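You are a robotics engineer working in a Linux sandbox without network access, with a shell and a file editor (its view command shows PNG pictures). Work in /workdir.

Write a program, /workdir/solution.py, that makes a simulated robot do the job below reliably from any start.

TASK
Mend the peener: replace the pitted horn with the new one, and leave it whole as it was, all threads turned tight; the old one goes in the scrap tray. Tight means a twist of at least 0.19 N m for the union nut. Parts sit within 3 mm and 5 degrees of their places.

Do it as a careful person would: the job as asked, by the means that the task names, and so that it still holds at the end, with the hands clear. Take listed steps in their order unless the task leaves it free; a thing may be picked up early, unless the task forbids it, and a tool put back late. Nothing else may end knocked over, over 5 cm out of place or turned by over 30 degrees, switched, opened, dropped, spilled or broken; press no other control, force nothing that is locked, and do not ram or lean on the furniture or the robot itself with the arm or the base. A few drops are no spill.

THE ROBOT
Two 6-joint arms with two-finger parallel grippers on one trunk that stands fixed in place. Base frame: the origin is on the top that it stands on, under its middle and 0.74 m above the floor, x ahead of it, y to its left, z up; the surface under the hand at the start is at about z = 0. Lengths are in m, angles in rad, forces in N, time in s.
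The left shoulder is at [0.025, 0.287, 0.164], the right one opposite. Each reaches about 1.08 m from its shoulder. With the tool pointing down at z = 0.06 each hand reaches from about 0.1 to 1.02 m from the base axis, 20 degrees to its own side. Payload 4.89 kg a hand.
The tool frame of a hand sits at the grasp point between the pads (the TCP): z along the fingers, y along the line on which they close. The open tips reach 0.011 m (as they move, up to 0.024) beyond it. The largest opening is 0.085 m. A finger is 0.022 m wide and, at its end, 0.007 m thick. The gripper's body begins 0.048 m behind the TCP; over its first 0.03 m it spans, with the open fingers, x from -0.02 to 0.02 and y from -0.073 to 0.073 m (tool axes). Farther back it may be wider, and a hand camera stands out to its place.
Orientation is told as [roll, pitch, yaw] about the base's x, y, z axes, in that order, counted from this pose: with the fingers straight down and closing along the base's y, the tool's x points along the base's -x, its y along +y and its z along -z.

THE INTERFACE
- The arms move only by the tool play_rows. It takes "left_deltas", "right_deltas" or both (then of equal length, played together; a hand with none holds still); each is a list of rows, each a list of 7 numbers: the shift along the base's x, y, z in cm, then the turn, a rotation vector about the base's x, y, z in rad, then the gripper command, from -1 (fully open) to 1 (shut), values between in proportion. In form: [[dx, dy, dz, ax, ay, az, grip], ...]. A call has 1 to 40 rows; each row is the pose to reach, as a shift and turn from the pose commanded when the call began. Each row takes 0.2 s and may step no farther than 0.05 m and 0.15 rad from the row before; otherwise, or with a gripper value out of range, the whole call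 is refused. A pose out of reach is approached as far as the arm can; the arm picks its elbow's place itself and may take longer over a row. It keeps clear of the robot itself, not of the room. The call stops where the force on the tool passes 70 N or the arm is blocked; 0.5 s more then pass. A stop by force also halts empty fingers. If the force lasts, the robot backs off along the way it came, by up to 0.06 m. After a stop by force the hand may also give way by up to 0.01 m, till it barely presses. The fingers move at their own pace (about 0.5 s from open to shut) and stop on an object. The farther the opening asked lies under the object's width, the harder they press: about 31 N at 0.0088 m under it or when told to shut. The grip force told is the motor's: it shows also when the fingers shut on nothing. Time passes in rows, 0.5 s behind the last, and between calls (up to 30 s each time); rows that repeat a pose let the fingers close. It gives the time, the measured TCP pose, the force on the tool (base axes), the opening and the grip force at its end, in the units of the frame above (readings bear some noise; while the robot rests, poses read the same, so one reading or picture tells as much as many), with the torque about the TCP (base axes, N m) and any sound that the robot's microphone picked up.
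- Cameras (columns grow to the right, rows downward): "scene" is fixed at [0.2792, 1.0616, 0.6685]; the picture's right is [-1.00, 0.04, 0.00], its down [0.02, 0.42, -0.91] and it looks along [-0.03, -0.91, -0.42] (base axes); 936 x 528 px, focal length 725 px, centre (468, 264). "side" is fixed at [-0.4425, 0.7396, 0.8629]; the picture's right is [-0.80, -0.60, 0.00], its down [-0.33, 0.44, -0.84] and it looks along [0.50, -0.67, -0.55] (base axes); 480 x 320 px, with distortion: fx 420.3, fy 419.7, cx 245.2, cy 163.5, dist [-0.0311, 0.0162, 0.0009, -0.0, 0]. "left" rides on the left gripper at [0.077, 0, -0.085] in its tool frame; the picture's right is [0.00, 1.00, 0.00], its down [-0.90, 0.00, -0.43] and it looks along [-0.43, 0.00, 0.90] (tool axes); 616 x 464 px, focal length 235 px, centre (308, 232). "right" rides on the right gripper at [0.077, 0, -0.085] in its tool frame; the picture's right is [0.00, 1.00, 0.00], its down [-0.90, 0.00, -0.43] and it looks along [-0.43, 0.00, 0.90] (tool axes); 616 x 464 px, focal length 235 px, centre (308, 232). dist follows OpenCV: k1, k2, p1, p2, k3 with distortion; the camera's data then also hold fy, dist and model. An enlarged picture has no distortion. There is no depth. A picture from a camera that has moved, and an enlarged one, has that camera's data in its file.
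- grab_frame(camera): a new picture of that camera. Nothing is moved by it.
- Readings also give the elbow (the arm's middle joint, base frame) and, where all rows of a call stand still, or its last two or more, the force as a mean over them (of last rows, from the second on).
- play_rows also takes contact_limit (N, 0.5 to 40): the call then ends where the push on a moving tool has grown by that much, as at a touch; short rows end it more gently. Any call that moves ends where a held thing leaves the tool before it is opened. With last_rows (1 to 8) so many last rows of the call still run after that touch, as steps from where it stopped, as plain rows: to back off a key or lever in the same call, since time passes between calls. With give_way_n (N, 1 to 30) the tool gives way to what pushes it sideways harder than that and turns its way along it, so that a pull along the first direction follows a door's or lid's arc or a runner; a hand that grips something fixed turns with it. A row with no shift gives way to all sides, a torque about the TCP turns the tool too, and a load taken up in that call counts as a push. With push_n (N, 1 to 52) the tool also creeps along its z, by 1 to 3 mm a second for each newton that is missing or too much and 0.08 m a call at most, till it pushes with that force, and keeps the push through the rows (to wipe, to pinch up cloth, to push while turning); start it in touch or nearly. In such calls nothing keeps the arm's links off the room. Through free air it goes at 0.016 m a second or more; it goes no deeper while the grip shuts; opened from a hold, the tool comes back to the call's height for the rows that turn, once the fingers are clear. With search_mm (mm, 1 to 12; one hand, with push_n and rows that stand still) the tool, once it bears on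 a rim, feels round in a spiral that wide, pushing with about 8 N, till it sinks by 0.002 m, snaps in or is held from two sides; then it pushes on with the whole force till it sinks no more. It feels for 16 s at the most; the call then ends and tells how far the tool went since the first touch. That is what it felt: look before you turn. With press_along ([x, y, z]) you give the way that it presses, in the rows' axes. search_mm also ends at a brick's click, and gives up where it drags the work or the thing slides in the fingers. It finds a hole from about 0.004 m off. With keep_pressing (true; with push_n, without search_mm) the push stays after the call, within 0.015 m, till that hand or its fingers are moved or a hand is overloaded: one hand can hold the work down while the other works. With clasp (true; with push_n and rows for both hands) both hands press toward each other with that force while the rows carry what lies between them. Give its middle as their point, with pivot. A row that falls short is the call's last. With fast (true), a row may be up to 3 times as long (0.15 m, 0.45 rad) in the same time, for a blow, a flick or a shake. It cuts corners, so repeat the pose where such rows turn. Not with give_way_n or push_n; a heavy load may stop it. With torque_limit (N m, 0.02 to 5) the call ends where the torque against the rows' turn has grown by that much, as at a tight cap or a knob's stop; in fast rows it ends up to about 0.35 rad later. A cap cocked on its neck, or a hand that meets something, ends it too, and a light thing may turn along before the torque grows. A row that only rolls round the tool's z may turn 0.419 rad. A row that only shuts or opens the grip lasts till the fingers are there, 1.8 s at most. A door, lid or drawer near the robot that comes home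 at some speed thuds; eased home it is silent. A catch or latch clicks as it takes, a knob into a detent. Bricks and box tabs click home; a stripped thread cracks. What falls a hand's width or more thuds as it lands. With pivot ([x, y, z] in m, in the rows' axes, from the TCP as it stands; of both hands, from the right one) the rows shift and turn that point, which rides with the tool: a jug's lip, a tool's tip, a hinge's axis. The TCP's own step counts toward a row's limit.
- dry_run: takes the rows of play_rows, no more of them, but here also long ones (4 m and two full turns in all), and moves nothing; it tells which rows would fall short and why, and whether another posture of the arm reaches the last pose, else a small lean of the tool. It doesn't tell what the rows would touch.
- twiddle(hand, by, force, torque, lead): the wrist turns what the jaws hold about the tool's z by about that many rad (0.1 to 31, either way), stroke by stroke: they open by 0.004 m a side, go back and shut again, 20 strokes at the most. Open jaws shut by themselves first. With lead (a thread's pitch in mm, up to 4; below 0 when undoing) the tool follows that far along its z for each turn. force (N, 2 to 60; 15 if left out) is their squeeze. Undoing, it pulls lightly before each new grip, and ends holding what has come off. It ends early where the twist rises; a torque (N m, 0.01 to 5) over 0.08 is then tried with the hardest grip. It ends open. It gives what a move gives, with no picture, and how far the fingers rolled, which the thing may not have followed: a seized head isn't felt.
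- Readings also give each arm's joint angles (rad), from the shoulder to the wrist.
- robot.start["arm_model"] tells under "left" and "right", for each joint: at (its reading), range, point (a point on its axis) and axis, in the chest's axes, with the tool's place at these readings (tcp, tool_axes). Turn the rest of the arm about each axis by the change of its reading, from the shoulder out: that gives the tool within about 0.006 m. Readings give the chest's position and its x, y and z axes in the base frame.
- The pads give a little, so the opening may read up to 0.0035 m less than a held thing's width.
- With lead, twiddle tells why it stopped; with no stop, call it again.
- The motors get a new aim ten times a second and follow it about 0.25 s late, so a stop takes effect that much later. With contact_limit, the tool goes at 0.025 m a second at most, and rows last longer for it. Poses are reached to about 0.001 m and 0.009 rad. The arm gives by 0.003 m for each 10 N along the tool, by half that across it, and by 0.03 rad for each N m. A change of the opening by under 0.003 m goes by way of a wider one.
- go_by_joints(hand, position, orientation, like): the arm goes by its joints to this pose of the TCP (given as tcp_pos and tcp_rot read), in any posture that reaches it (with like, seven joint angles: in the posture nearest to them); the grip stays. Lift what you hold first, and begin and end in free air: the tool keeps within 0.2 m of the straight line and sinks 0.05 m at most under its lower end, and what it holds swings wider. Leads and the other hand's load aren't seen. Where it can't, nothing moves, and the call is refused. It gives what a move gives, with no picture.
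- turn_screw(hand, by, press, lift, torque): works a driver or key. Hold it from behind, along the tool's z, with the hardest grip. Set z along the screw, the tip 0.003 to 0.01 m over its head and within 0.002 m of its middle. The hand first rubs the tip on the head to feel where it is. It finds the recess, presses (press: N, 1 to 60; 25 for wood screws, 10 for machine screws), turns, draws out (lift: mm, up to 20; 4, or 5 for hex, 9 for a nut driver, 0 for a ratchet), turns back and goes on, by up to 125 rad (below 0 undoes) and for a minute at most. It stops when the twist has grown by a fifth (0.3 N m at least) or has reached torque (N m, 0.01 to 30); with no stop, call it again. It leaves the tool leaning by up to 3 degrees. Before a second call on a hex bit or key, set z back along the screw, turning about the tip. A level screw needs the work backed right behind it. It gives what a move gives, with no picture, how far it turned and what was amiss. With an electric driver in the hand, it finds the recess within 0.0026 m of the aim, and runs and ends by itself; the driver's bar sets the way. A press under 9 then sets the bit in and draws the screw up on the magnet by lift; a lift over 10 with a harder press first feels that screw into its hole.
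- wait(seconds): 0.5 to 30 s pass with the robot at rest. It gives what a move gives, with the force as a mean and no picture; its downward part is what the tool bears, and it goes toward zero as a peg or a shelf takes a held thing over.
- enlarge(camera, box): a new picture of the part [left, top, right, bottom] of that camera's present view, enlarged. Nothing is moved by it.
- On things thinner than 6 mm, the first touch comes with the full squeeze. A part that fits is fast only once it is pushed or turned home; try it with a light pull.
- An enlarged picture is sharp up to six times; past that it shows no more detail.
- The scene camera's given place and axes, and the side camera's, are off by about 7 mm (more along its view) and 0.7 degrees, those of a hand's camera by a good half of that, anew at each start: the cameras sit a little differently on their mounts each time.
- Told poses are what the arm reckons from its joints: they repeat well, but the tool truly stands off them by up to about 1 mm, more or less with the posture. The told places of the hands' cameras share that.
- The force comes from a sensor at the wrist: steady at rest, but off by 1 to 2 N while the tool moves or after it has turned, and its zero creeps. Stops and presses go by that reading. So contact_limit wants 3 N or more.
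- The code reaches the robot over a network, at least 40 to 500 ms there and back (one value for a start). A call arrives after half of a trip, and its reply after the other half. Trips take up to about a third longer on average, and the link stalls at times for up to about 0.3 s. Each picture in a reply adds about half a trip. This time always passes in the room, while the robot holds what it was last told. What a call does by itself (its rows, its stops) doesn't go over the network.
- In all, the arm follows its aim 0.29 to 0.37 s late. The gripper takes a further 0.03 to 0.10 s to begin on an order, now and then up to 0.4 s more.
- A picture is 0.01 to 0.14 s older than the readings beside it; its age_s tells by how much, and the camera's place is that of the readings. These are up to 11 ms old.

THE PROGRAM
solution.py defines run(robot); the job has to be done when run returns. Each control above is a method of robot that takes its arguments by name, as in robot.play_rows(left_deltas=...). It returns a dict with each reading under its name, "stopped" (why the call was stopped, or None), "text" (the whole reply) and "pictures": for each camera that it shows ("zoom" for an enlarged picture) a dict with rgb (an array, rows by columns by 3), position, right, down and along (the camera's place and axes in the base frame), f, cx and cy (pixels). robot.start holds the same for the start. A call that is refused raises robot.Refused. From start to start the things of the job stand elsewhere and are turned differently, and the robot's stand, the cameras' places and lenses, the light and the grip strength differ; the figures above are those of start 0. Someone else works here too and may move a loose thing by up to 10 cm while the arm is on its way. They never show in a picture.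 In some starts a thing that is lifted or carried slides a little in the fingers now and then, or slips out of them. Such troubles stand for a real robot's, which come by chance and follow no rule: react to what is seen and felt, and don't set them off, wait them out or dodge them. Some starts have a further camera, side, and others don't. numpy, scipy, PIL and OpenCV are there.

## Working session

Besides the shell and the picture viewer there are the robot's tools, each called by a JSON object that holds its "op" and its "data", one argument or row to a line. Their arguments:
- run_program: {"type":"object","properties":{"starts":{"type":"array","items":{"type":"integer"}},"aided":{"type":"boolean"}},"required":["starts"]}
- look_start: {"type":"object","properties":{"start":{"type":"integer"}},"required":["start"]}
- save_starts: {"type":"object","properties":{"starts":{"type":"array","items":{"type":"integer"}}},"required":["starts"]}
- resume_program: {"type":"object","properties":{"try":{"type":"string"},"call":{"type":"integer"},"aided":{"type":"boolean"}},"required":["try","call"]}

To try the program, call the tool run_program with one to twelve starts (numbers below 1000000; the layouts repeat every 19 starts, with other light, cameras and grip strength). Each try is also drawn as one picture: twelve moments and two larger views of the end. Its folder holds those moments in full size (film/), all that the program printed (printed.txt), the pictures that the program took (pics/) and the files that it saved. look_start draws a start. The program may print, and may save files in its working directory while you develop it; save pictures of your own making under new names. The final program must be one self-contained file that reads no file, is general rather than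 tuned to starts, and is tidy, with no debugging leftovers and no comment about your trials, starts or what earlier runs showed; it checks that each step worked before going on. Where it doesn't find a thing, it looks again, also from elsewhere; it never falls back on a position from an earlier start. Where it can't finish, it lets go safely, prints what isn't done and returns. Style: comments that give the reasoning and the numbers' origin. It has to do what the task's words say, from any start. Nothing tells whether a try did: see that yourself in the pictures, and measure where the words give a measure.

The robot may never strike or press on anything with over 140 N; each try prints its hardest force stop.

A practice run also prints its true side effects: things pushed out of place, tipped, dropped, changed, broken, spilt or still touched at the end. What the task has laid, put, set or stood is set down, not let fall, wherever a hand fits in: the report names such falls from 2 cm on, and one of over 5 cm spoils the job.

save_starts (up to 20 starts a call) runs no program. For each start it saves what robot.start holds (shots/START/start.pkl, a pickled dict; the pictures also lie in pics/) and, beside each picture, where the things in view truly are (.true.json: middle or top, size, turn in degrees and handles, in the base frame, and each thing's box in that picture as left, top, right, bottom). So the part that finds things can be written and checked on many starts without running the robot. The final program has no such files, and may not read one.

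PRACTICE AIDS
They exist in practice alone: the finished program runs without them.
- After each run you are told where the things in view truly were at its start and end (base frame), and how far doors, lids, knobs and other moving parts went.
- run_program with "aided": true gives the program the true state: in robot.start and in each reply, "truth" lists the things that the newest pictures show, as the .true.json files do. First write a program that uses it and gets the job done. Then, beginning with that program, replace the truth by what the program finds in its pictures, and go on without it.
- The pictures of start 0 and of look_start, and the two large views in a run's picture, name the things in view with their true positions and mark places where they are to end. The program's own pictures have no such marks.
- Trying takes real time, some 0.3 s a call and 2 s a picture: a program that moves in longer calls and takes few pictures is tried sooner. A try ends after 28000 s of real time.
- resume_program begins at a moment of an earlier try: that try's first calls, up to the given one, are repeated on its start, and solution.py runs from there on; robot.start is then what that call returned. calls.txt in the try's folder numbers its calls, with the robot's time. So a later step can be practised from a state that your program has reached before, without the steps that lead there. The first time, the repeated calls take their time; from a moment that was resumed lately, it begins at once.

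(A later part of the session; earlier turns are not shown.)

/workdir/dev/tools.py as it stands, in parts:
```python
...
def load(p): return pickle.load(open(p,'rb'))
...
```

View /workdir/v/a.jpg

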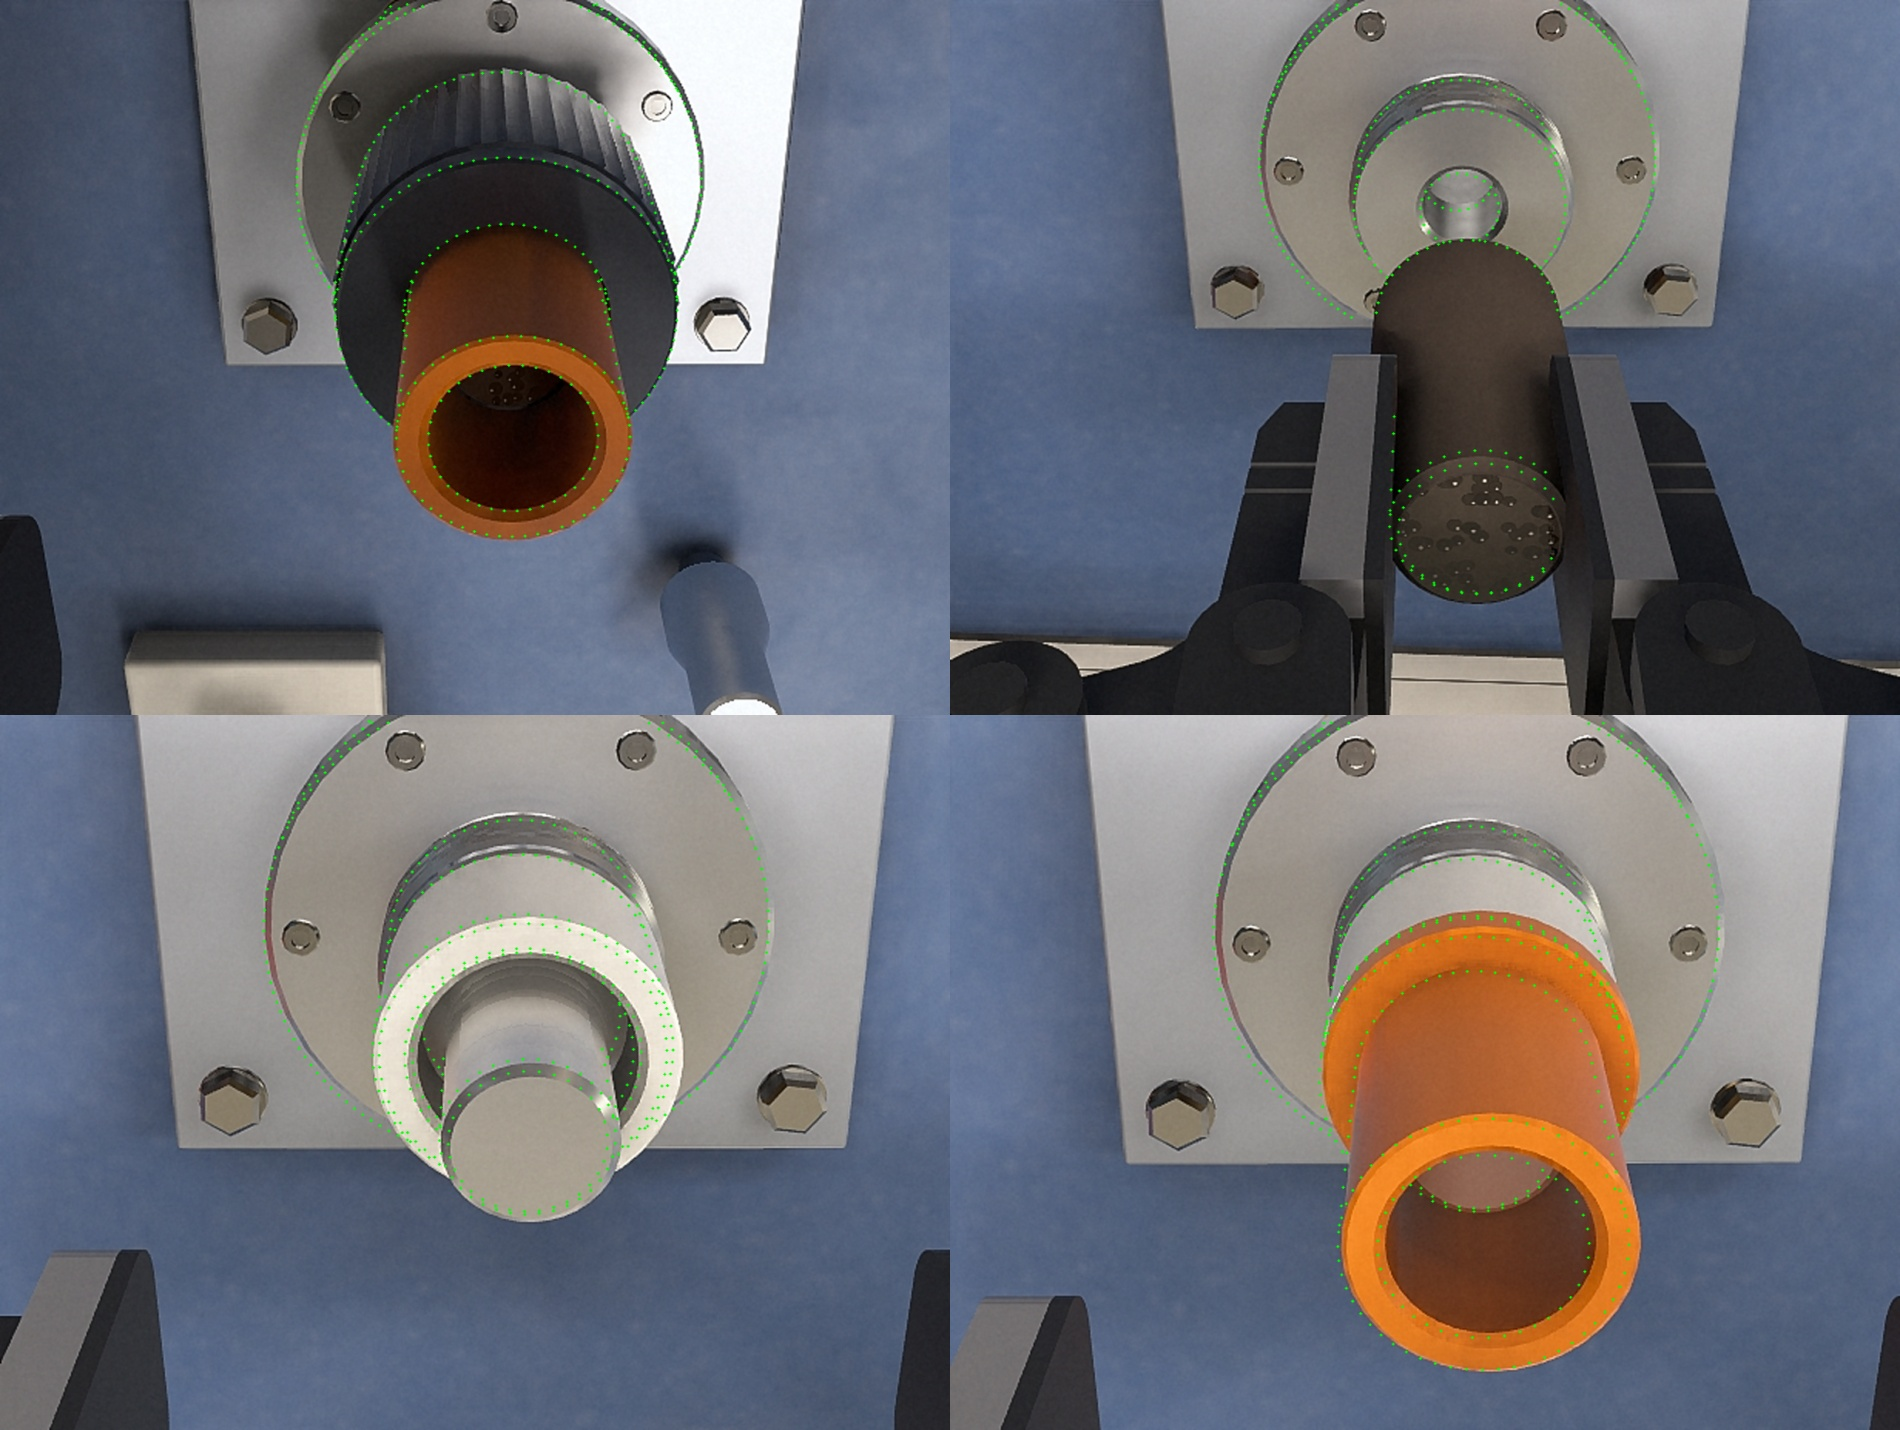

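```bash
cd /workdir && ls && cat src/00_head.py src/10_parts.py src/20_view.py
```

```text
dev
mont.py
pics
pk.py
runs
shots
solution.py
src
start0
v
"""Mend the peener: swap its pitted horn for the new one."""
import itertools
from collections import namedtuple

import cv2
import numpy as np
from scipy import ndimage
from scipy.spatial.transform import Rotation

MM = 0.001
UP = np.array([0.0, 0.0, 1.0])
DOWNWARD = np.diag([-1.0, 1.0, -1.0])   # the tool's axes at roll = pitch = yaw = 0


class Trouble(Exception):
    """A step has not worked; the text says what was seen or felt."""


# --------------------------------------------------------------------------- geometry

def unit(v):
    return v / np.linalg.norm(v, axis=-1, keepdims=True)


def turn(rotvec):
    return Rotation.from_rotvec(rotvec).as_matrix()


def heading(angle):
    return np.array([np.cos(angle), np.sin(angle), 0.0])


def angle_between(a, b):
    return float(np.arctan2(np.linalg.norm(np.cross(a, b)), np.dot(a, b)))


def swing(a, b):
    """The smallest turn that takes direction a to direction b."""
    normal = np.cross(a, b)
    if np.linalg.norm(normal) < 1e-9:
        normal = np.cross(a, np.eye(3)[np.argmin(np.abs(a))])
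    return turn(unit(normal) * angle_between(a, b))


class Pose(namedtuple("Pose", "p R")):
    """A place and three axes (the columns of R). A round part's z runs from its foot up."""

    def __matmul__(self, other):
        return Pose(self.p + self.R @ other.p, self.R @ other.R)

    def inverse(self):
        return Pose(-self.R.T @ self.p, self.R.T)

    def out(self, points):
        """Points of this frame, told in the outer one."""
        return np.asarray(points) @ self.R.T + self.p

    def into(self, points):
        """Points of the outer frame, told in this one."""
        return (np.asarray(points) - self.p) @ self.R

    def shifted(self, shift):
        return Pose(self.p + shift, self.R)

    @property
    def axis(self):
        return self.R[:, 2]


def upright(x, y, z=0.0, yaw=0.0):
    return Pose(np.array([x, y, z], float), turn(UP * yaw))


def pointing_down(x, y, z, yaw):
    return Pose(np.array([x, y, z], float), turn(UP * yaw) @ DOWNWARD)


def small_pose(six):
    """A shift and a rotation vector as a pose."""
    return Pose(np.array(six[:3], float), turn(six[3:]))


# --------------------------------------------------------------------------- the parts

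class Solid:
    """A turned part, given by its section: (radius, height) corners in mm, running out along
    the underside, up the outside and back in over the top."""

    def __init__(self, section):
        self.section = np.array(section, float) * MM
        self.radius, self.height = self.section.max(axis=0)
        self.starts, self.ends = self.section[:-1], self.section[1:]
        run = unit(self.ends - self.starts)
        self.normals = np.c_[run[:, 1], -run[:, 0]]

    def hides(self, points, eye):
        """Which points (own frame) this solid hides from the eye: each piece of the section
        is a cone n_r r + n_z z = k, which a line of sight meets where a quadratic is zero."""
        ray = unit(eye - points)[:, None, :]
        origin = points[:, None, :]
        nr, nz = self.normals.T
        rest = (self.normals * self.starts).sum(1) - nz * origin[..., 2]
        rate = nz * ray[..., 2]
        a = nr ** 2 * (ray[..., :2] ** 2).sum(-1) - rate ** 2 + 1e-15
        b = nr ** 2 * (origin * ray)[..., :2].sum(-1) + rest * rate
        c = nr ** 2 * (origin[..., :2] ** 2).sum(-1) - rest ** 2
        root = np.sqrt(np.maximum(b * b - a * c, 0))
        run = self.ends - self.starts
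        hidden = np.zeros(len(points), bool)
        for reach in ((-b - root) / a, (-b + root) / a):
            hit = origin + reach[..., None] * ray
            off = np.stack([np.hypot(hit[..., 0], hit[..., 1]), hit[..., 2]], -1) - self.starts
            share = (off * run).sum(-1) / (run * run).sum(-1)
            on_it = (np.abs((off * self.normals).sum(-1)) < 1e-6) & (share > 0) & (share < 1)
            hidden |= (on_it & (reach > 0.1 * MM)).any(1)
        return hidden

    def edges(self, eye, spacing):
        """Points and directions of the rims and outlines that show from the eye (own frame)."""
        points, tangents = [], []
        bearing, distance = np.arctan2(eye[1], eye[0]), np.hypot(eye[0], eye[1])
        for i, (start, end, normal) in enumerate(zip(self.starts, self.ends, self.normals)):
            r, z = start
            if r > 0:
                count = max(12, int(2 * np.pi * r / spacing))
                a = bearing + np.arange(count) * 2 * np.pi / count
                sight = np.c_[distance * np.cos(a - bearing) - r, np.full(count, eye[2] - z)]
                before = self.normals[i - 1]
                # A corner of over 30 degrees shows as a line; a softer one only as an outline.
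                shows = ((sight @ normal) * (sight @ before) < 0) | (normal @ before < 0.87)
                points.append(np.c_[r * np.cos(a), r * np.sin(a), np.full(count, z)][shows])
                tangents.append(np.c_[-np.sin(a), np.cos(a), np.zeros(count)][shows])
            graze = (normal @ start - normal[1] * eye[2]) / (normal[0] * distance + 1e-12)
            count = int(np.linalg.norm(end - start) * distance / np.linalg.norm(eye) / spacing + 0.5)
            if normal[0] > 0 and abs(graze) < 1 and count:
                line = start + np.outer((np.arange(count) + 0.5) / count, end - start)
                for side in (-1, 1):
                    plane = np.array([heading(bearing + side * np.arccos(graze)), UP])
                    points.append(line @ plane)
                    tangents.append(np.tile(unit((end - start) @ plane), (count, 1)))
        points, tangents = np.concatenate(points), np.concatenate(tangents)
        shown = ~self.hides(points, eye)
        return points[shown], tangents[shown]


HORN_SOLID = Solid([(0, 0), (4.9, 0), (5.7, 0.8), (5.7, 13), (12, 13), (12, 23), (9, 34), (9, 54.1),
                    (8.1, 55), (0, 55)])
SLEEVE_SOLID = Solid([(12.6, 0), (17.1, 0), (17.1, 21.2), (16.3, 22), (13.4, 22), (12.6, 21.2), (12.6, 0)])
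CHAMBER_SOLID = Solid([(9.6, 0), (17.1, 0), (17.1, 6), (13.2, 6), (13.2, 42), (9.6, 42), (9.6, 0)])
NUT_SOLID = Solid([(17.7, 0), (23.5, 0), (23.5, 35), (23, 39), (13.9, 39), (13.9, 34), (17.7, 34), (17.7, 0)])
BODY_SOLID = Solid([(0, 12), (29, 12), (29, 56), (34, 56), (34, 63), (17, 63), (17, 78), (6.3, 78), (6.3, 64), (0, 64)])
# --------------------------------------------------------------------------- seeing

def tip_reach(gap):
    """How far the finger tips stand beyond the TCP. They swing on 57 mm links, which gives the
    11 mm (open) and 24 mm (shut) of the gripper's description."""
    return np.sqrt(0.0572 ** 2 - (gap / 2 - 0.005) ** 2) - 0.0325


def sample(image, u, v):
    return cv2.remap(image, np.asarray(u, np.float32), np.asarray(v, np.float32), cv2.INTER_LINEAR)


class View:
    """One picture of a hand's camera, with the pose and the opening that the hand had."""

    def __init__(self, picture, tool, gap, correction):
        self.rgb, self.f = picture["rgb"], picture["f"]
        self.centre = np.array([picture["cx"], picture["cy"]]) - 0.5   # pixel middles are whole
        axes = np.array([picture["right"], picture["down"], picture["along"]]).T
        self.told = Pose(np.array(picture["position"], float), Rotation.from_matrix(axes).as_matrix())
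        self.camera = self.told @ correction
        self.tool, self.gap = tool, gap
        self.edge_maps = {}

    def pixels(self, points, camera=None):
        local = (camera or self.camera).into(points)
        return self.centre + self.f * local[..., :2] / np.maximum(local[..., 2:], 1e-3)

    def scale(self, point):
        """Pixels per metre at that point."""
        return self.f / max(self.camera.into(point)[2], 0.03)

    def on_plane(self, pixels, z):
        """Where the pixels' lines of sight meet the level plane at height z."""
        flat = (np.asarray(pixels, float) - self.centre) / self.f
        rays = np.concatenate([flat, np.ones(flat.shape[:-1] + (1,))], -1) @ self.camera.R.T
        return self.camera.p + rays * (z - self.camera.p[2]) / np.minimum(rays[..., 2:], -1e-3)

    def shows(self, points):
        """Which points lie in the picture and not behind the hand's own fingers or body."""
        pixels = self.pixels(points)
        shown = ((pixels > 2) & (pixels < np.array(self.rgb.shape[1::-1]) - 3)).all(-1)
        eye = self.tool.into(self.camera.p)
        ray = self.tool.into(points) - eye + 1e-12
        half, tip = self.gap / 2, tip_reach(self.gap)
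        boxes = [((-0.04, -0.075, -0.07), (0.022, 0.075, -0.046))]
        for side in (-1, 1):
            boxes.append(((-0.012, side * (half - 0.7 * MM), -0.07), (0.012, side * (half + 0.015), tip + MM)))
            boxes.append(((-0.02, side * (half + MM), -0.07), (0.02, side * 0.075, tip - 0.034)))
        for corners in boxes:
            crossings = (np.array(corners)[:, None, :] - eye) / ray
            enter, leave = crossings.min(0).max(-1), crossings.max(0).min(-1)
            shown &= ~((enter < leave) & (enter < 1) & (leave > 0))
        return shown

    def edge_map(self, blur):
        """Edge direction as (cos, sin) of twice its angle, about 1 long on a clear edge and
        near 0 elsewhere. Polished steel takes on the colour of what is round it, so contrast and
        its sign are left out; only what stands above the picture's own grain counts."""
        blur = round(2 ** (round(2 * np.log2(max(blur, 0.7))) / 2), 2)
        if blur not in self.edge_maps:
            image = cv2.GaussianBlur(np.sqrt(self.rgb.astype(np.float32) + 10), (0, 0), blur)
            gx, gy = cv2.Scharr(image, -1, 1, 0), cv2.Scharr(image, -1, 0, 1)
            xx, yy, xy = (gx * gx).sum(2), (gy * gy).sum(2), (gx * gy).sum(2)
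            energy = xx + yy + 1e-6
            grain = 6 * np.percentile(energy[::4, ::4], 35) + 0.01
            ridge = cv2.dilate(energy, np.ones((2 * int(blur + 1) + 1,) * 2, np.uint8))
            self.edge_maps[blur] = np.dstack([xx - yy, 2 * xy]) / (np.sqrt(energy * ridge) + grain)[..., None]
        return self.edge_maps[blur]

    def outline(self, solid, pose, spacing, others=()):
        """The solid's edges that this picture should show: points (base frame), their pixels,
        the edges' normals in the picture, and the share of all its edges that they make up."""
        points, tangents = solid.edges(pose.into(self.camera.p), spacing)
        points, tangents = pose.out(points), tangents @ pose.R.T
        shown = self.shows(points)
        for other, place in others:
            shown &= ~other.hides(place.into(points), place.into(self.camera.p))
        points, tangents = points[shown], tangents[shown]
        pixels = self.pixels(points)
        along = unit(self.pixels(points + 1e-5 * tangents) - pixels + 1e-12)
        return points, pixels, along[:, ::-1] * (1, -1), shown.mean()

    def nearest_edges(self, pixels, normals, reach):
        """For each pixel: the offset along its normal to the best edge within about `reach`
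        pixels, and that edge's clearness."""
        steps = np.arange(-np.ceil(2 * reach) - 1, np.ceil(2 * reach) + 2)
        lines = pixels[:, None, :] + steps[None, :, None] * normals[:, None, :]
        values = sample(self.edge_map(1.4), lines[..., 0], lines[..., 1])
        clear = (values * doubled(normals)[:, None, :]).sum(-1)
        low, mid, high = clear[:, :-2], clear[:, 1:-1], clear[:, 2:]
        peaks = np.where((mid >= low) & (mid > high), np.maximum(mid, 0), 0)
        offsets = steps[1:-1] + np.clip(0.5 * (high - low) / np.maximum(2 * mid - low - high, 1e-6), -0.5, 0.5)
        best = np.arange(len(pixels)), np.argmax(peaks * np.exp(-0.5 * (offsets / reach) ** 2), 1)
        return offsets[best], peaks[best]


def doubled(normals):
    return np.c_[normals[:, 0] ** 2 - normals[:, 1] ** 2, 2 * normals[:, 0] * normals[:, 1]]


def fit_edges(views, solids, model, spread, reaches, others=()):
    """Adjust a model till the edges of its solids lie on those of the pictures.

    model(x) gives the solids' poses and the views' cameras for parameters x, which start at 0 and
    are expected within `spread`. Each round looks for edges within one of `reaches` (mm) and
    takes robust Gauss-Newton steps."""
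    spread = np.asarray(spread, float)
    x = np.zeros(len(spread))
    for reach in reaches:
        poses, cameras = model(x * spread)
        matches = []
        for (j, view), (i, solid) in itertools.product(enumerate(views), enumerate(solids)):
            view.camera = cameras[j]
            rest = [pair for k, pair in enumerate(zip(solids, poses)) if k != i] + list(others)
            points, pixels, normals, _ = view.outline(solid, poses[i], 1.2 * MM, rest)
            if len(points):
                per_mm = view.scale(points.mean(0)) * MM
                offsets, clear = view.nearest_edges(pixels, normals, max(reach * per_mm, 1.0))
                matches.append((i, j, poses[i].into(points), pixels + offsets[:, None] * normals,
                                normals / per_mm, clear))
        if not matches:
            break

        def misses(y):
            poses, cameras = model(y * spread)
            return np.concatenate([((views[j].pixels(poses[i].out(own), cameras[j]) - found) * normals).sum(1)
                                   for i, j, own, found, normals, _ in matches])

        clear = np.concatenate([match[-1] for match in matches])
        miss = misses(x)
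        slopes = np.array([(misses(x + 0.01 * e) - miss) / 0.01 for e in np.eye(len(x))]).T
        step = np.zeros(len(x))
        for _ in range(5):
            # Neighbouring edge points err alike, so each counts as no better than 0.3 mm.
            weights = clear ** 2 / (1 + (2 * (miss + slopes @ step) / reach) ** 2) ** 2 / 0.3 ** 2
            weighted = slopes.T * weights
            step = -np.linalg.solve(weighted @ slopes + np.eye(len(x)), weighted @ miss + x)
        x = x + step
    return x * spread
```

```bash
cd /workdir && cat dev/x.py dev/tools.py dev/t1.py; cat solution.py | tail -80; cat mont.py pk.py; ls runs runs/009_start0
```

```text
import numpy as np, pickle, time
from scipy.spatial.transform import Rotation as Ro
np.set_printoptions(precision=4,suppress=True,linewidth=160)
R0=np.diag([-1.,1,-1])
def ori(yaw=0,pitch=0,roll=0):
    return Ro.from_euler('xyz',[roll,pitch,yaw]).as_matrix()@R0
class X:
    def __init__(s,robot,h):
        s.r=robot; s.h=h; s.last=robot.start; s.sync(); s.g=1-2*s.last[h+'_finger_gap']/0.085 if s.last[h+'_grasp_force']<2 else 1
        s.g=max(-1,s.g); s.n=0; s.log=[]
    def meas(s):
        return np.array(s.last[s.h+'_tcp_pos']),Ro.from_euler('xyz',s.last[s.h+'_tcp_rot']).as_matrix()@R0
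    def sync(s): s.p,s.R=s.meas()
    def note(s,r,tag,full=False):
        if s.h+'_tcp_pos' in r: s.last=r
        h=s.h
        extra=[l for l in r['text'].split('\n') if not l.startswith(('left_','right_','chest','time_s','left joints','right joints','stopped'))]
        print(tag,'t',r.get('time_s'),'p',r.get(h+'_tcp_pos'),'r',r.get(h+'_tcp_rot'),'F',r.get(h+'_ft_force'),'T',r.get(h+'_wrist_torque'),'gap',r.get(h+'_finger_gap'),'gf',r.get(h+'_grasp_force'),'stop',r['stopped'],extra)
        if full: print(r['text'], list(r))
        return r
    def play(s,rows,tag='rows',**k):
        return s.note(s.r.play_rows(**{s.h+'_deltas':[[float(x) for x in r] for r in rows]},**k),tag)
    def go(s,p=None,R=None,gap=None,step=0.04,astep=0.14,hold=0,tag='go',dyaw=None,**k):
        p=s.p if p is None else np.array(p,float); R=s.R if R is None else R
        if gap is not None: s.g=float(np.clip(1-2*gap/0.085,-1,1))
        d=p-s.p; w=Ro.from_matrix(R@s.R.T).as_rotvec()
        if dyaw is not None: w=np.array([0,0,dyaw]); R=Ro.from_rotvec(w).as_matrix()@s.R
        n=int(max(1,np.ceil(np.linalg.norm(d)/step),np.ceil(np.linalg.norm(w)/astep)))
        n=min(n,40-hold)
        rows=[[*(d*100*i/n),*(w*i/n),s.g] for i in list(range(1,n+1))+[n]*hold]
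        r=s.play(rows,tag,**k)
        if r['stopped'] or k.get('push_n') or k.get('give_way_n'): s.sync()
        else: s.p,s.R=p,R
        return r
    def keep(s,r,cam,tag):
        s.log.append(dict(tag=tag,hand=s.h,pic=r['pictures'][cam],truth=r.get('truth'),read={k:v for k,v in s.last.items() if k not in('pictures','text','truth')}))
        pickle.dump(s.log[-1],open(f'{s.h[0]}{s.n:02d}_{tag}.pkl','wb')); s.n+=1
    def snap(s,tag,cam=None):
        cam=cam or s.h
        r=s.r.grab_frame(camera=cam); s.keep(r,cam,tag); s.pic=r['pictures'][cam]; return r
    def zoom(s,tag,P,size,cam=None):
        cam=cam or s.h
        r=s.snap(tag,cam); c=s.pic; d=np.array(P)-c['position']; z=d@c['along']
        u=c['cx']+c['f']*(d@c['right'])/z; v=c['cy']+c['f']*(d@c['down'])/z; h=c['f']*size/z/2
        H,W=c['rgb'].shape[:2]
        r=s.r.enlarge(camera=cam,box=[int(max(0,u-h)),int(max(0,v-h)),int(min(W,u+h)),int(min(H,v+h))]); s.keep(r,'zoom',tag+'z'); return r
    def truth(s,r,show=True):
        T={}
        t=r.get('truth') or []
        for x in (t['things'] if isinstance(t,dict) else t):
            if 'centre' in x: T[x['name']]=x
        if show:
            print('   truth',' | '.join(f"{k} {x['centre'][:2]} z{x['foot_top_z']} y{x['yaw']} t{x['tilt']}" + (str(x['size']) if 'sleeve' in k else '') for k,x in T.items() if k not in('leaflet','grease tub','sleeve carton','scrap tray','horn stand')))
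        return T
import glob,pickle,sys,numpy as np,cv2,time
np.set_printoptions(precision=2,suppress=True,linewidth=170)
def load(p): return pickle.load(open(p,'rb'))
def src():
    import types
    m=types.ModuleType('S'); code=''.join(open(f).read() for f in sorted(glob.glob('/workdir/src/*.py')))
    open('/tmp/S_all.py','w').write(code); exec(compile(code,'/tmp/S_all.py','exec'),m.__dict__); return m
S=src()
def oldview(f,corr=None):
    d=load(f); h=d['hand']; r=d['read']
    tool=S.Pose(np.array(r[h+'_tcp_pos']),S.Rotation.from_euler('xyz',r[h+'_tcp_rot']).as_matrix()@S.DOWNWARD)
    v=S.View(d['pic'],tool,r[h+'_finger_gap'],corr or S.upright(0,0))
    t=d['truth'] or []; t=t['things'] if isinstance(t,dict) else t
    v.truth={x['name']:x for x in t if 'centre' in x}; return v
def draw(v,items,k=2,text=''):
    im=cv2.resize(v.rgb,None,fx=k,fy=k,interpolation=cv2.INTER_CUBIC)
    for i,(s,p) in enumerate(items):
        _,px,_,_=v.outline(s,p,0.0015,[x for j,x in enumerate(items) if j!=i])
        for u in px: cv2.circle(im,tuple(np.round(((u+0.5)*k-0.5)*16).astype(int)),20,(0,255,0),-1,cv2.LINE_AA,4)
    cv2.putText(im,text,(5,22),0,0.7,(255,255,0),2)
    return im
def sheet(ims,out='/workdir/v/a.jpg',cols=3,w=640):
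    ims=[cv2.resize(i,(w,int(i.shape[0]*w/i.shape[1])),interpolation=cv2.INTER_AREA) for i in ims]
    h=max(i.shape[0] for i in ims); m=np.zeros((h*((len(ims)+cols-1)//cols),w*cols,3),np.uint8)
    for k,i in enumerate(ims): m[k//cols*h:k//cols*h+i.shape[0],k%cols*w:k%cols*w+w]=i
    cv2.imwrite(out,m[...,::-1])
from tools import *
vs=[oldview(f) for f in sorted(glob.glob('../runs/003_start15/l*_topz.pkl'))]
solids=[S.BODY_SOLID,S.CHAMBER_SOLID,S.NUT_SOLID]; zs=[0,0.1,0.072]
def model(x):
    c=S.small_pose(x[2:])
    return [S.upright(0.275+x[0],x[1],z) for z in zs],[v.told@c for v in vs]
t=time.time()
x=S.fit_edges(vs,solids,model,[.005,.005,.004,.004,.004,.01,.01,.01],[4,3,2,1,.6,.4,.3]); print(x*1000,time.time()-t)
P,C=model(x); corr=S.small_pose(x[2:])
for v,c in zip(vs,C): v.camera=c
ims=[draw(v,list(zip(solids,P))) for v in vs[:1]]
R='../runs/007_start15/'
B=(S.BODY_SOLID,P[0]); at=lambda z:P[0].shifted([0,0,z])
ims.append(draw(oldview(R+'l27_horn_handz.pkl',corr),[B,(S.HORN_SOLID,at(0.1015))]))
R='../runs/008_start15/'
ims.append(draw(oldview(R+'l13_sleeinz.pkl',corr),[B,(S.HORN_SOLID,at(0.065)),(S.SLEEVE_SOLID,at(0.078))]))
ims.append(draw(oldview(R+'l18_chaminz.pkl',corr),[B,(S.HORN_SOLID,at(0.065)),(S.SLEEVE_SOLID,at(0.078)),(S.CHAMBER_SOLID,at(0.1))]))
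sheet(ims,cols=2,w=950)
    return Ro.from_euler('xyz',[roll,pitch,yaw]).as_matrix()@R0
class X:
    def __init__(s,robot,h):
        s.r=robot; s.h=h; s.last=robot.start; s.sync(); s.g=1-2*s.last[h+'_finger_gap']/0.085 if s.last[h+'_grasp_force']<2 else 1
        s.g=max(-1,s.g); s.n=0; s.log=[]
    def meas(s):
        return np.array(s.last[s.h+'_tcp_pos']),Ro.from_euler('xyz',s.last[s.h+'_tcp_rot']).as_matrix()@R0
    def sync(s): s.p,s.R=s.meas()
    def note(s,r,tag,full=False):
        if s.h+'_tcp_pos' in r: s.last=r
        h=s.h
        extra=[l for l in r['text'].split('\n') if not l.startswith(('left_','right_','chest','time_s','left joints','right joints','stopped'))]
        print(tag,'t',r.get('time_s'),'p',r.get(h+'_tcp_pos'),'r',r.get(h+'_tcp_rot'),'F',r.get(h+'_ft_force'),'T',r.get(h+'_wrist_torque'),'gap',r.get(h+'_finger_gap'),'gf',r.get(h+'_grasp_force'),'stop',r['stopped'],extra)
        if full: print(r['text'], list(r))
        return r
    def play(s,rows,tag='rows',**k):
        return s.note(s.r.play_rows(**{s.h+'_deltas':[[float(x) for x in r] for r in rows]},**k),tag)
    def go(s,p=None,R=None,gap=None,step=0.04,astep=0.14,hold=0,tag='go',dyaw=None,**k):
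        p=s.p if p is None else np.array(p,float); R=s.R if R is None else R
        if gap is not None: s.g=float(np.clip(1-2*gap/0.085,-1,1))
        d=p-s.p; w=Ro.from_matrix(R@s.R.T).as_rotvec()
        if dyaw is not None: w=np.array([0,0,dyaw]); R=Ro.from_rotvec(w).as_matrix()@s.R
        n=int(max(1,np.ceil(np.linalg.norm(d)/step),np.ceil(np.linalg.norm(w)/astep)))
        n=min(n,40-hold)
        rows=[[*(d*100*i/n),*(w*i/n),s.g] for i in list(range(1,n+1))+[n]*hold]
        r=s.play(rows,tag,**k)
        if r['stopped'] or k.get('push_n') or k.get('give_way_n'): s.sync()
        else: s.p,s.R=p,R
        return r
    def keep(s,r,cam,tag):
        s.log.append(dict(tag=tag,hand=s.h,pic=r['pictures'][cam],truth=r.get('truth'),read={k:v for k,v in s.last.items() if k not in('pictures','text','truth')}))
        pickle.dump(s.log[-1],open(f'{s.h[0]}{s.n:02d}_{tag}.pkl','wb')); s.n+=1
    def snap(s,tag,cam=None):
        cam=cam or s.h
        r=s.r.grab_frame(camera=cam); s.keep(r,cam,tag); s.pic=r['pictures'][cam]; return r
    def zoom(s,tag,P,size,cam=None):
        cam=cam or s.h
        r=s.snap(tag,cam); c=s.pic; d=np.array(P)-c['position']; z=d@c['along']
        u=c['cx']+c['f']*(d@c['right'])/z; v=c['cy']+c['f']*(d@c['down'])/z; h=c['f']*size/z/2
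        H,W=c['rgb'].shape[:2]
        r=s.r.enlarge(camera=cam,box=[int(max(0,u-h)),int(max(0,v-h)),int(min(W,u+h)),int(min(H,v+h))]); s.keep(r,'zoom',tag+'z'); return r
    def truth(s,r,show=True):
        T={}
        t=r.get('truth') or []
        for x in (t['things'] if isinstance(t,dict) else t):
            if 'centre' in x: T[x['name']]=x
        if show:
            print('   truth',' | '.join(f"{k} {x['centre'][:2]} z{x['foot_top_z']} y{x['yaw']} t{x['tilt']}" + (str(x['size']) if 'sleeve' in k else '') for k,x in T.items() if k not in('leaflet','grease tub','sleeve carton','scrap tray','horn stand')))
        return T
def run(robot):
    T=X(robot,'left').truth(robot.start); P=np.array(T['union nut']['centre'])
    L=X(robot,'left'); Rr=X(robot,'right')
    H=np.array(T['horn']['centre'])
    use='left' if min(np.linalg.norm(q[:2]-[0.06,0.42]) for q in (H,P))>0.36 else 'right'
    a,b=(L,Rr) if use=='left' else (Rr,L); sg=1 if use=='left' else -1
    b.go([*b.p[:2],0.38]); b.go([0.42,-sg*0.5,0.38])
    a.go([*a.p[:2],0.38]); a.go([0.27,0.04,0.36]); a.truth(a.snap('over'))
    a.go([0.25,sg*0.10,0.33],ori(-sg*1.57)); a.truth(a.snap('over'))
    a.go([0.25,-sg*0.15,0.33],ori(0)); a.truth(a.snap('over'))
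    for yaw,d,z in ((sg*1.3,0,0.18),(-sg*0.3,0,0.18),(-sg*1.9,0,0.18),(-sg*1.9,0.05,0.2)):
        a.go([P[0]+d,P[1],z],ori(yaw)); a.zoom('cal',[P[0],P[1],0.105],0.10)
    def H_(r):
        nonlocal H,T
        t=a.truth(r)
        if 'horn' in t: T=t; H=np.array(t['horn']['centre'])
    a.go([H[0],H[1],0.2],ori(-sg*1.57)); H_(a.zoom('horn',H,0.09))
    a.go([H[0],H[1],0.17],ori(0)); H_(a.zoom('horn',H,0.09))
    for k in range(2):
        H0=H.copy()
        if T['horn']['tilt']>45:
            yaw=(np.radians(T['horn']['yaw'])+np.pi/2)%np.pi-np.pi/2; z=0.027
        else:
            d=H-P; yaw=(np.arctan2(d[1],d[0])+np.pi/2)%np.pi-np.pi/2; z=H[2]+0.0315
            if H[0]<0.15: yaw=1.57*np.sign(d[1])*-1
        if np.linalg.norm((H-P)[:2])<0.06: return
        a.go([H[0],H[1],0.17],ori(yaw),gap=0.05); a.go([H[0],H[1],0.09],contact_limit=8); H_(a.zoom('horn',H,0.09))
        if np.linalg.norm(H-H0)<0.003: break
    a.go([H[0],H[1],z],contact_limit=8); H_(a.snap('down')); a.go(gap=0,tag='grip'); H_(a.snap('grip'))
    a.go([H[0],H[1],0.22],tag='lift'); H_(a.zoom('held',a.p-[0,0,0.02],0.09))
    a.go([P[0],P[1],0.22],tag='carry'); H_(a.zoom('held',a.p-[0,0,0.02],0.09))
import sys
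from PIL import Image, ImageDraw
# usage: mont.py out cols width files...
out,cols,w=sys.argv[1],int(sys.argv[2]),int(sys.argv[3]); fs=sys.argv[4:]
ims=[Image.open(f).convert('RGB') for f in fs]
ims=[i.resize((w,int(i.height*w/i.width)),Image.LANCZOS) for i in ims]
h=max(i.height for i in ims); rows=(len(ims)+cols-1)//cols
m=Image.new('RGB',(w*cols,h*rows))
for k,i in enumerate(ims):
    ImageDraw.Draw(i).text((3,3),fs[k].replace('runs/','').replace('pics/','')[-40:],fill=(255,255,0)); m.paste(i,((k%cols)*w,(k//cols)*h))
m.save(out,quality=90)
import sys,pickle,glob
from PIL import Image, ImageDraw
out,cols,w=sys.argv[1],int(sys.argv[2]),int(sys.argv[3]); fs=sys.argv[4:]
ims=[Image.fromarray(pickle.load(open(f,'rb'))['pic']['rgb']) for f in fs]
ims=[i.resize((w,int(i.height*w/i.width)),Image.LANCZOS) for i in ims]
h=max(i.height for i in ims); rows=(len(ims)+cols-1)//cols
m=Image.new('RGB',(w*cols,h*rows))
for k,i in enumerate(ims):
    ImageDraw.Draw(i).text((3,3),fs[k][-30:],fill=(255,255,0)); m.paste(i,((k%cols)*w,(k//cols)*h))
m.save(out,quality=90)
runs:
002_start17
003_start15
004_start15
005_start15
006_start15
007_start15
008_start15
009_start0
009_start1
009_start12
009_start14
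009_start17
009_start2
009_start3
009_start4
009_start5
009_start6
009_start7
009_start8

runs/009_start0:
calls.txt
film
film.png
l00_over.pkl
l01_over.pkl
l02_over.pkl
l03_cal.pkl
l04_calz.pkl
l05_cal.pkl
l06_calz.pkl
l07_cal.pkl
l08_calz.pkl
l09_cal.pkl
l10_calz.pkl
l11_horn.pkl
l12_hornz.pkl
l13_horn.pkl
l14_hornz.pkl
l15_horn.pkl
l16_hornz.pkl
l17_down.pkl
l18_grip.pkl
l19_held.pkl
l20_heldz.pkl
l21_held.pkl
l22_heldz.pkl
pics
printed.txt
solution.py
```

```bash
cd /workdir && python3 pk.py v/a.jpg 3 616 runs/009_start{0,1,2,3,4,5,6,7,8,12,14,17}/?00_over.pkl && python3 - <<'E'
import pickle,pprint
d=pickle.load(open('shots/0/start.pkl','rb'))
print(d.keys()); pprint.pprint(d['arm_model'],width=200); print(d['text'])
E
```

```text
dict_keys(['stopped', 'text', 'time_s', 'left_tcp_pos', 'left_tcp_rot', 'left_ft_force', 'left_wrist_torque', 'left_finger_gap', 'left_grasp_force', 'left_joint angles', 'left_elbow', 'right_tcp_pos', 'right_tcp_rot', 'right_ft_force', 'right_wrist_torque', 'right_finger_gap', 'right_grasp_force', 'right_joint angles', 'right_elbow', 'chest position', 'chest axes', 'pictures', 'arm_model'])
{'left': {'at': [0.25656, 0.19216, 0.0, 1.46782, 1.65981, 1.57027, 0.25709],
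          'axis': [[0.0, 0.0, -1.0], [0.2538, 0.9673, 0.0], [0.0, 0.0, 0.0], [0.2538, 0.9673, 0.0], [-0.2538, -0.9673, 0.0], [0.9673, -0.2538, -0.0002], [0.0004, 0.0004, 1.0]],
          'point': [[0.06, 0.42, 0.0], [0.025, 0.2865, 0.0], [0.025, 0.2865, 0.0], [0.1368, 0.3926, 0.4172], [0.5144, 0.2935, 0.3823], [0.4822, 0.1707, 0.3823], [0.5789, 0.1453, 0.2823]],
          'range': [[-2.96706, 2.96706], [-1.65806, 1.95477], [0.0, 0.0], [0.03491, 2.86234], [-1.15192, 4.76475], [-2.96706, 2.96706], [-3.05433, 3.05433]],
          'slides': [False, False, False, False, False, False, False],
          'tcp': [0.5788, 0.1452, 0.1402],
          'tool_axes': [[-1.0, -0.0005, 0.0004], [-0.0005, 1.0, -0.0004], [-0.0004, -0.0004, -1.0]]},
 'right': {'at': [-0.08674, -0.10926, 0.0, 1.67988, 1.5701, 1.5708, -0.08709],
           'axis': [[0.0, 0.0, 1.0], [0.0866, 0.9962, 0.0], [0.0, 0.0, 0.0], [0.0866, 0.9962, 0.0], [-0.0866, -0.9962, 0.0], [-0.9962, 0.0866, 0.0006], [-0.0006, 0.0, -1.0]],
           'point': [[0.06, -0.42, 0.0], [0.0719, -0.2825, 0.0], [0.0719, -0.2825, 0.0], [0.0144, -0.409, 0.4225], [0.405, -0.443, 0.4226], [0.416, -0.3164, 0.4226], [0.5155, -0.3251, 0.3225]],
           'range': [[-2.96706, 2.96706], [-1.65806, 1.95477], [0.0, 0.0], [0.03491, 2.86234], [-1.15192, 4.76475], [-2.96706, 2.96706], [-3.05433, 3.05433]],
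           'slides': [False, False, False, False, False, False, False],
           'tcp': [0.5154, -0.3251, 0.1805],
           'tool_axes': [[-1.0, -0.0003, 0.0006], [-0.0003, 1.0, 0.0], [-0.0006, 0.0, -1.0]]}}
time_s: 0.0
left_tcp_pos: [0.5789, 0.1451, 0.3041]
left_tcp_rot: [0.0, 0.0, 0.0]
left_ft_force: [0.0, 0.0, 0.0]
left_wrist_torque: [0.0, 0.0, 0.0]
left_finger_gap: 0.0853
left_grasp_force: 0.0
left_joint angles: [0.257, 0.192, 0.0, 1.468, 1.66, 1.571, 0.257]
left_elbow: [0.1369, 0.393, 0.5809]
right_tcp_pos: [0.5156, -0.3249, 0.3443]
right_tcp_rot: [0.0, 0.0, 0.0]
right_ft_force: [0.0, 0.0, 0.0]
right_wrist_torque: [0.0, 0.0, 0.0]
right_finger_gap: 0.0853
right_grasp_force: 0.1
right_joint angles: [-0.087, -0.11, 0.0, 1.681, 1.571, 1.571, -0.087]
right_elbow: [0.015, -0.4091, 0.587]
chest position: [0.0, -0.0001, 0.164]
chest axes: [[1.0, 0.0004, 0.0], [-0.0004, 1.0, 0.0], [0.0, 0.0, 1.0]]
```

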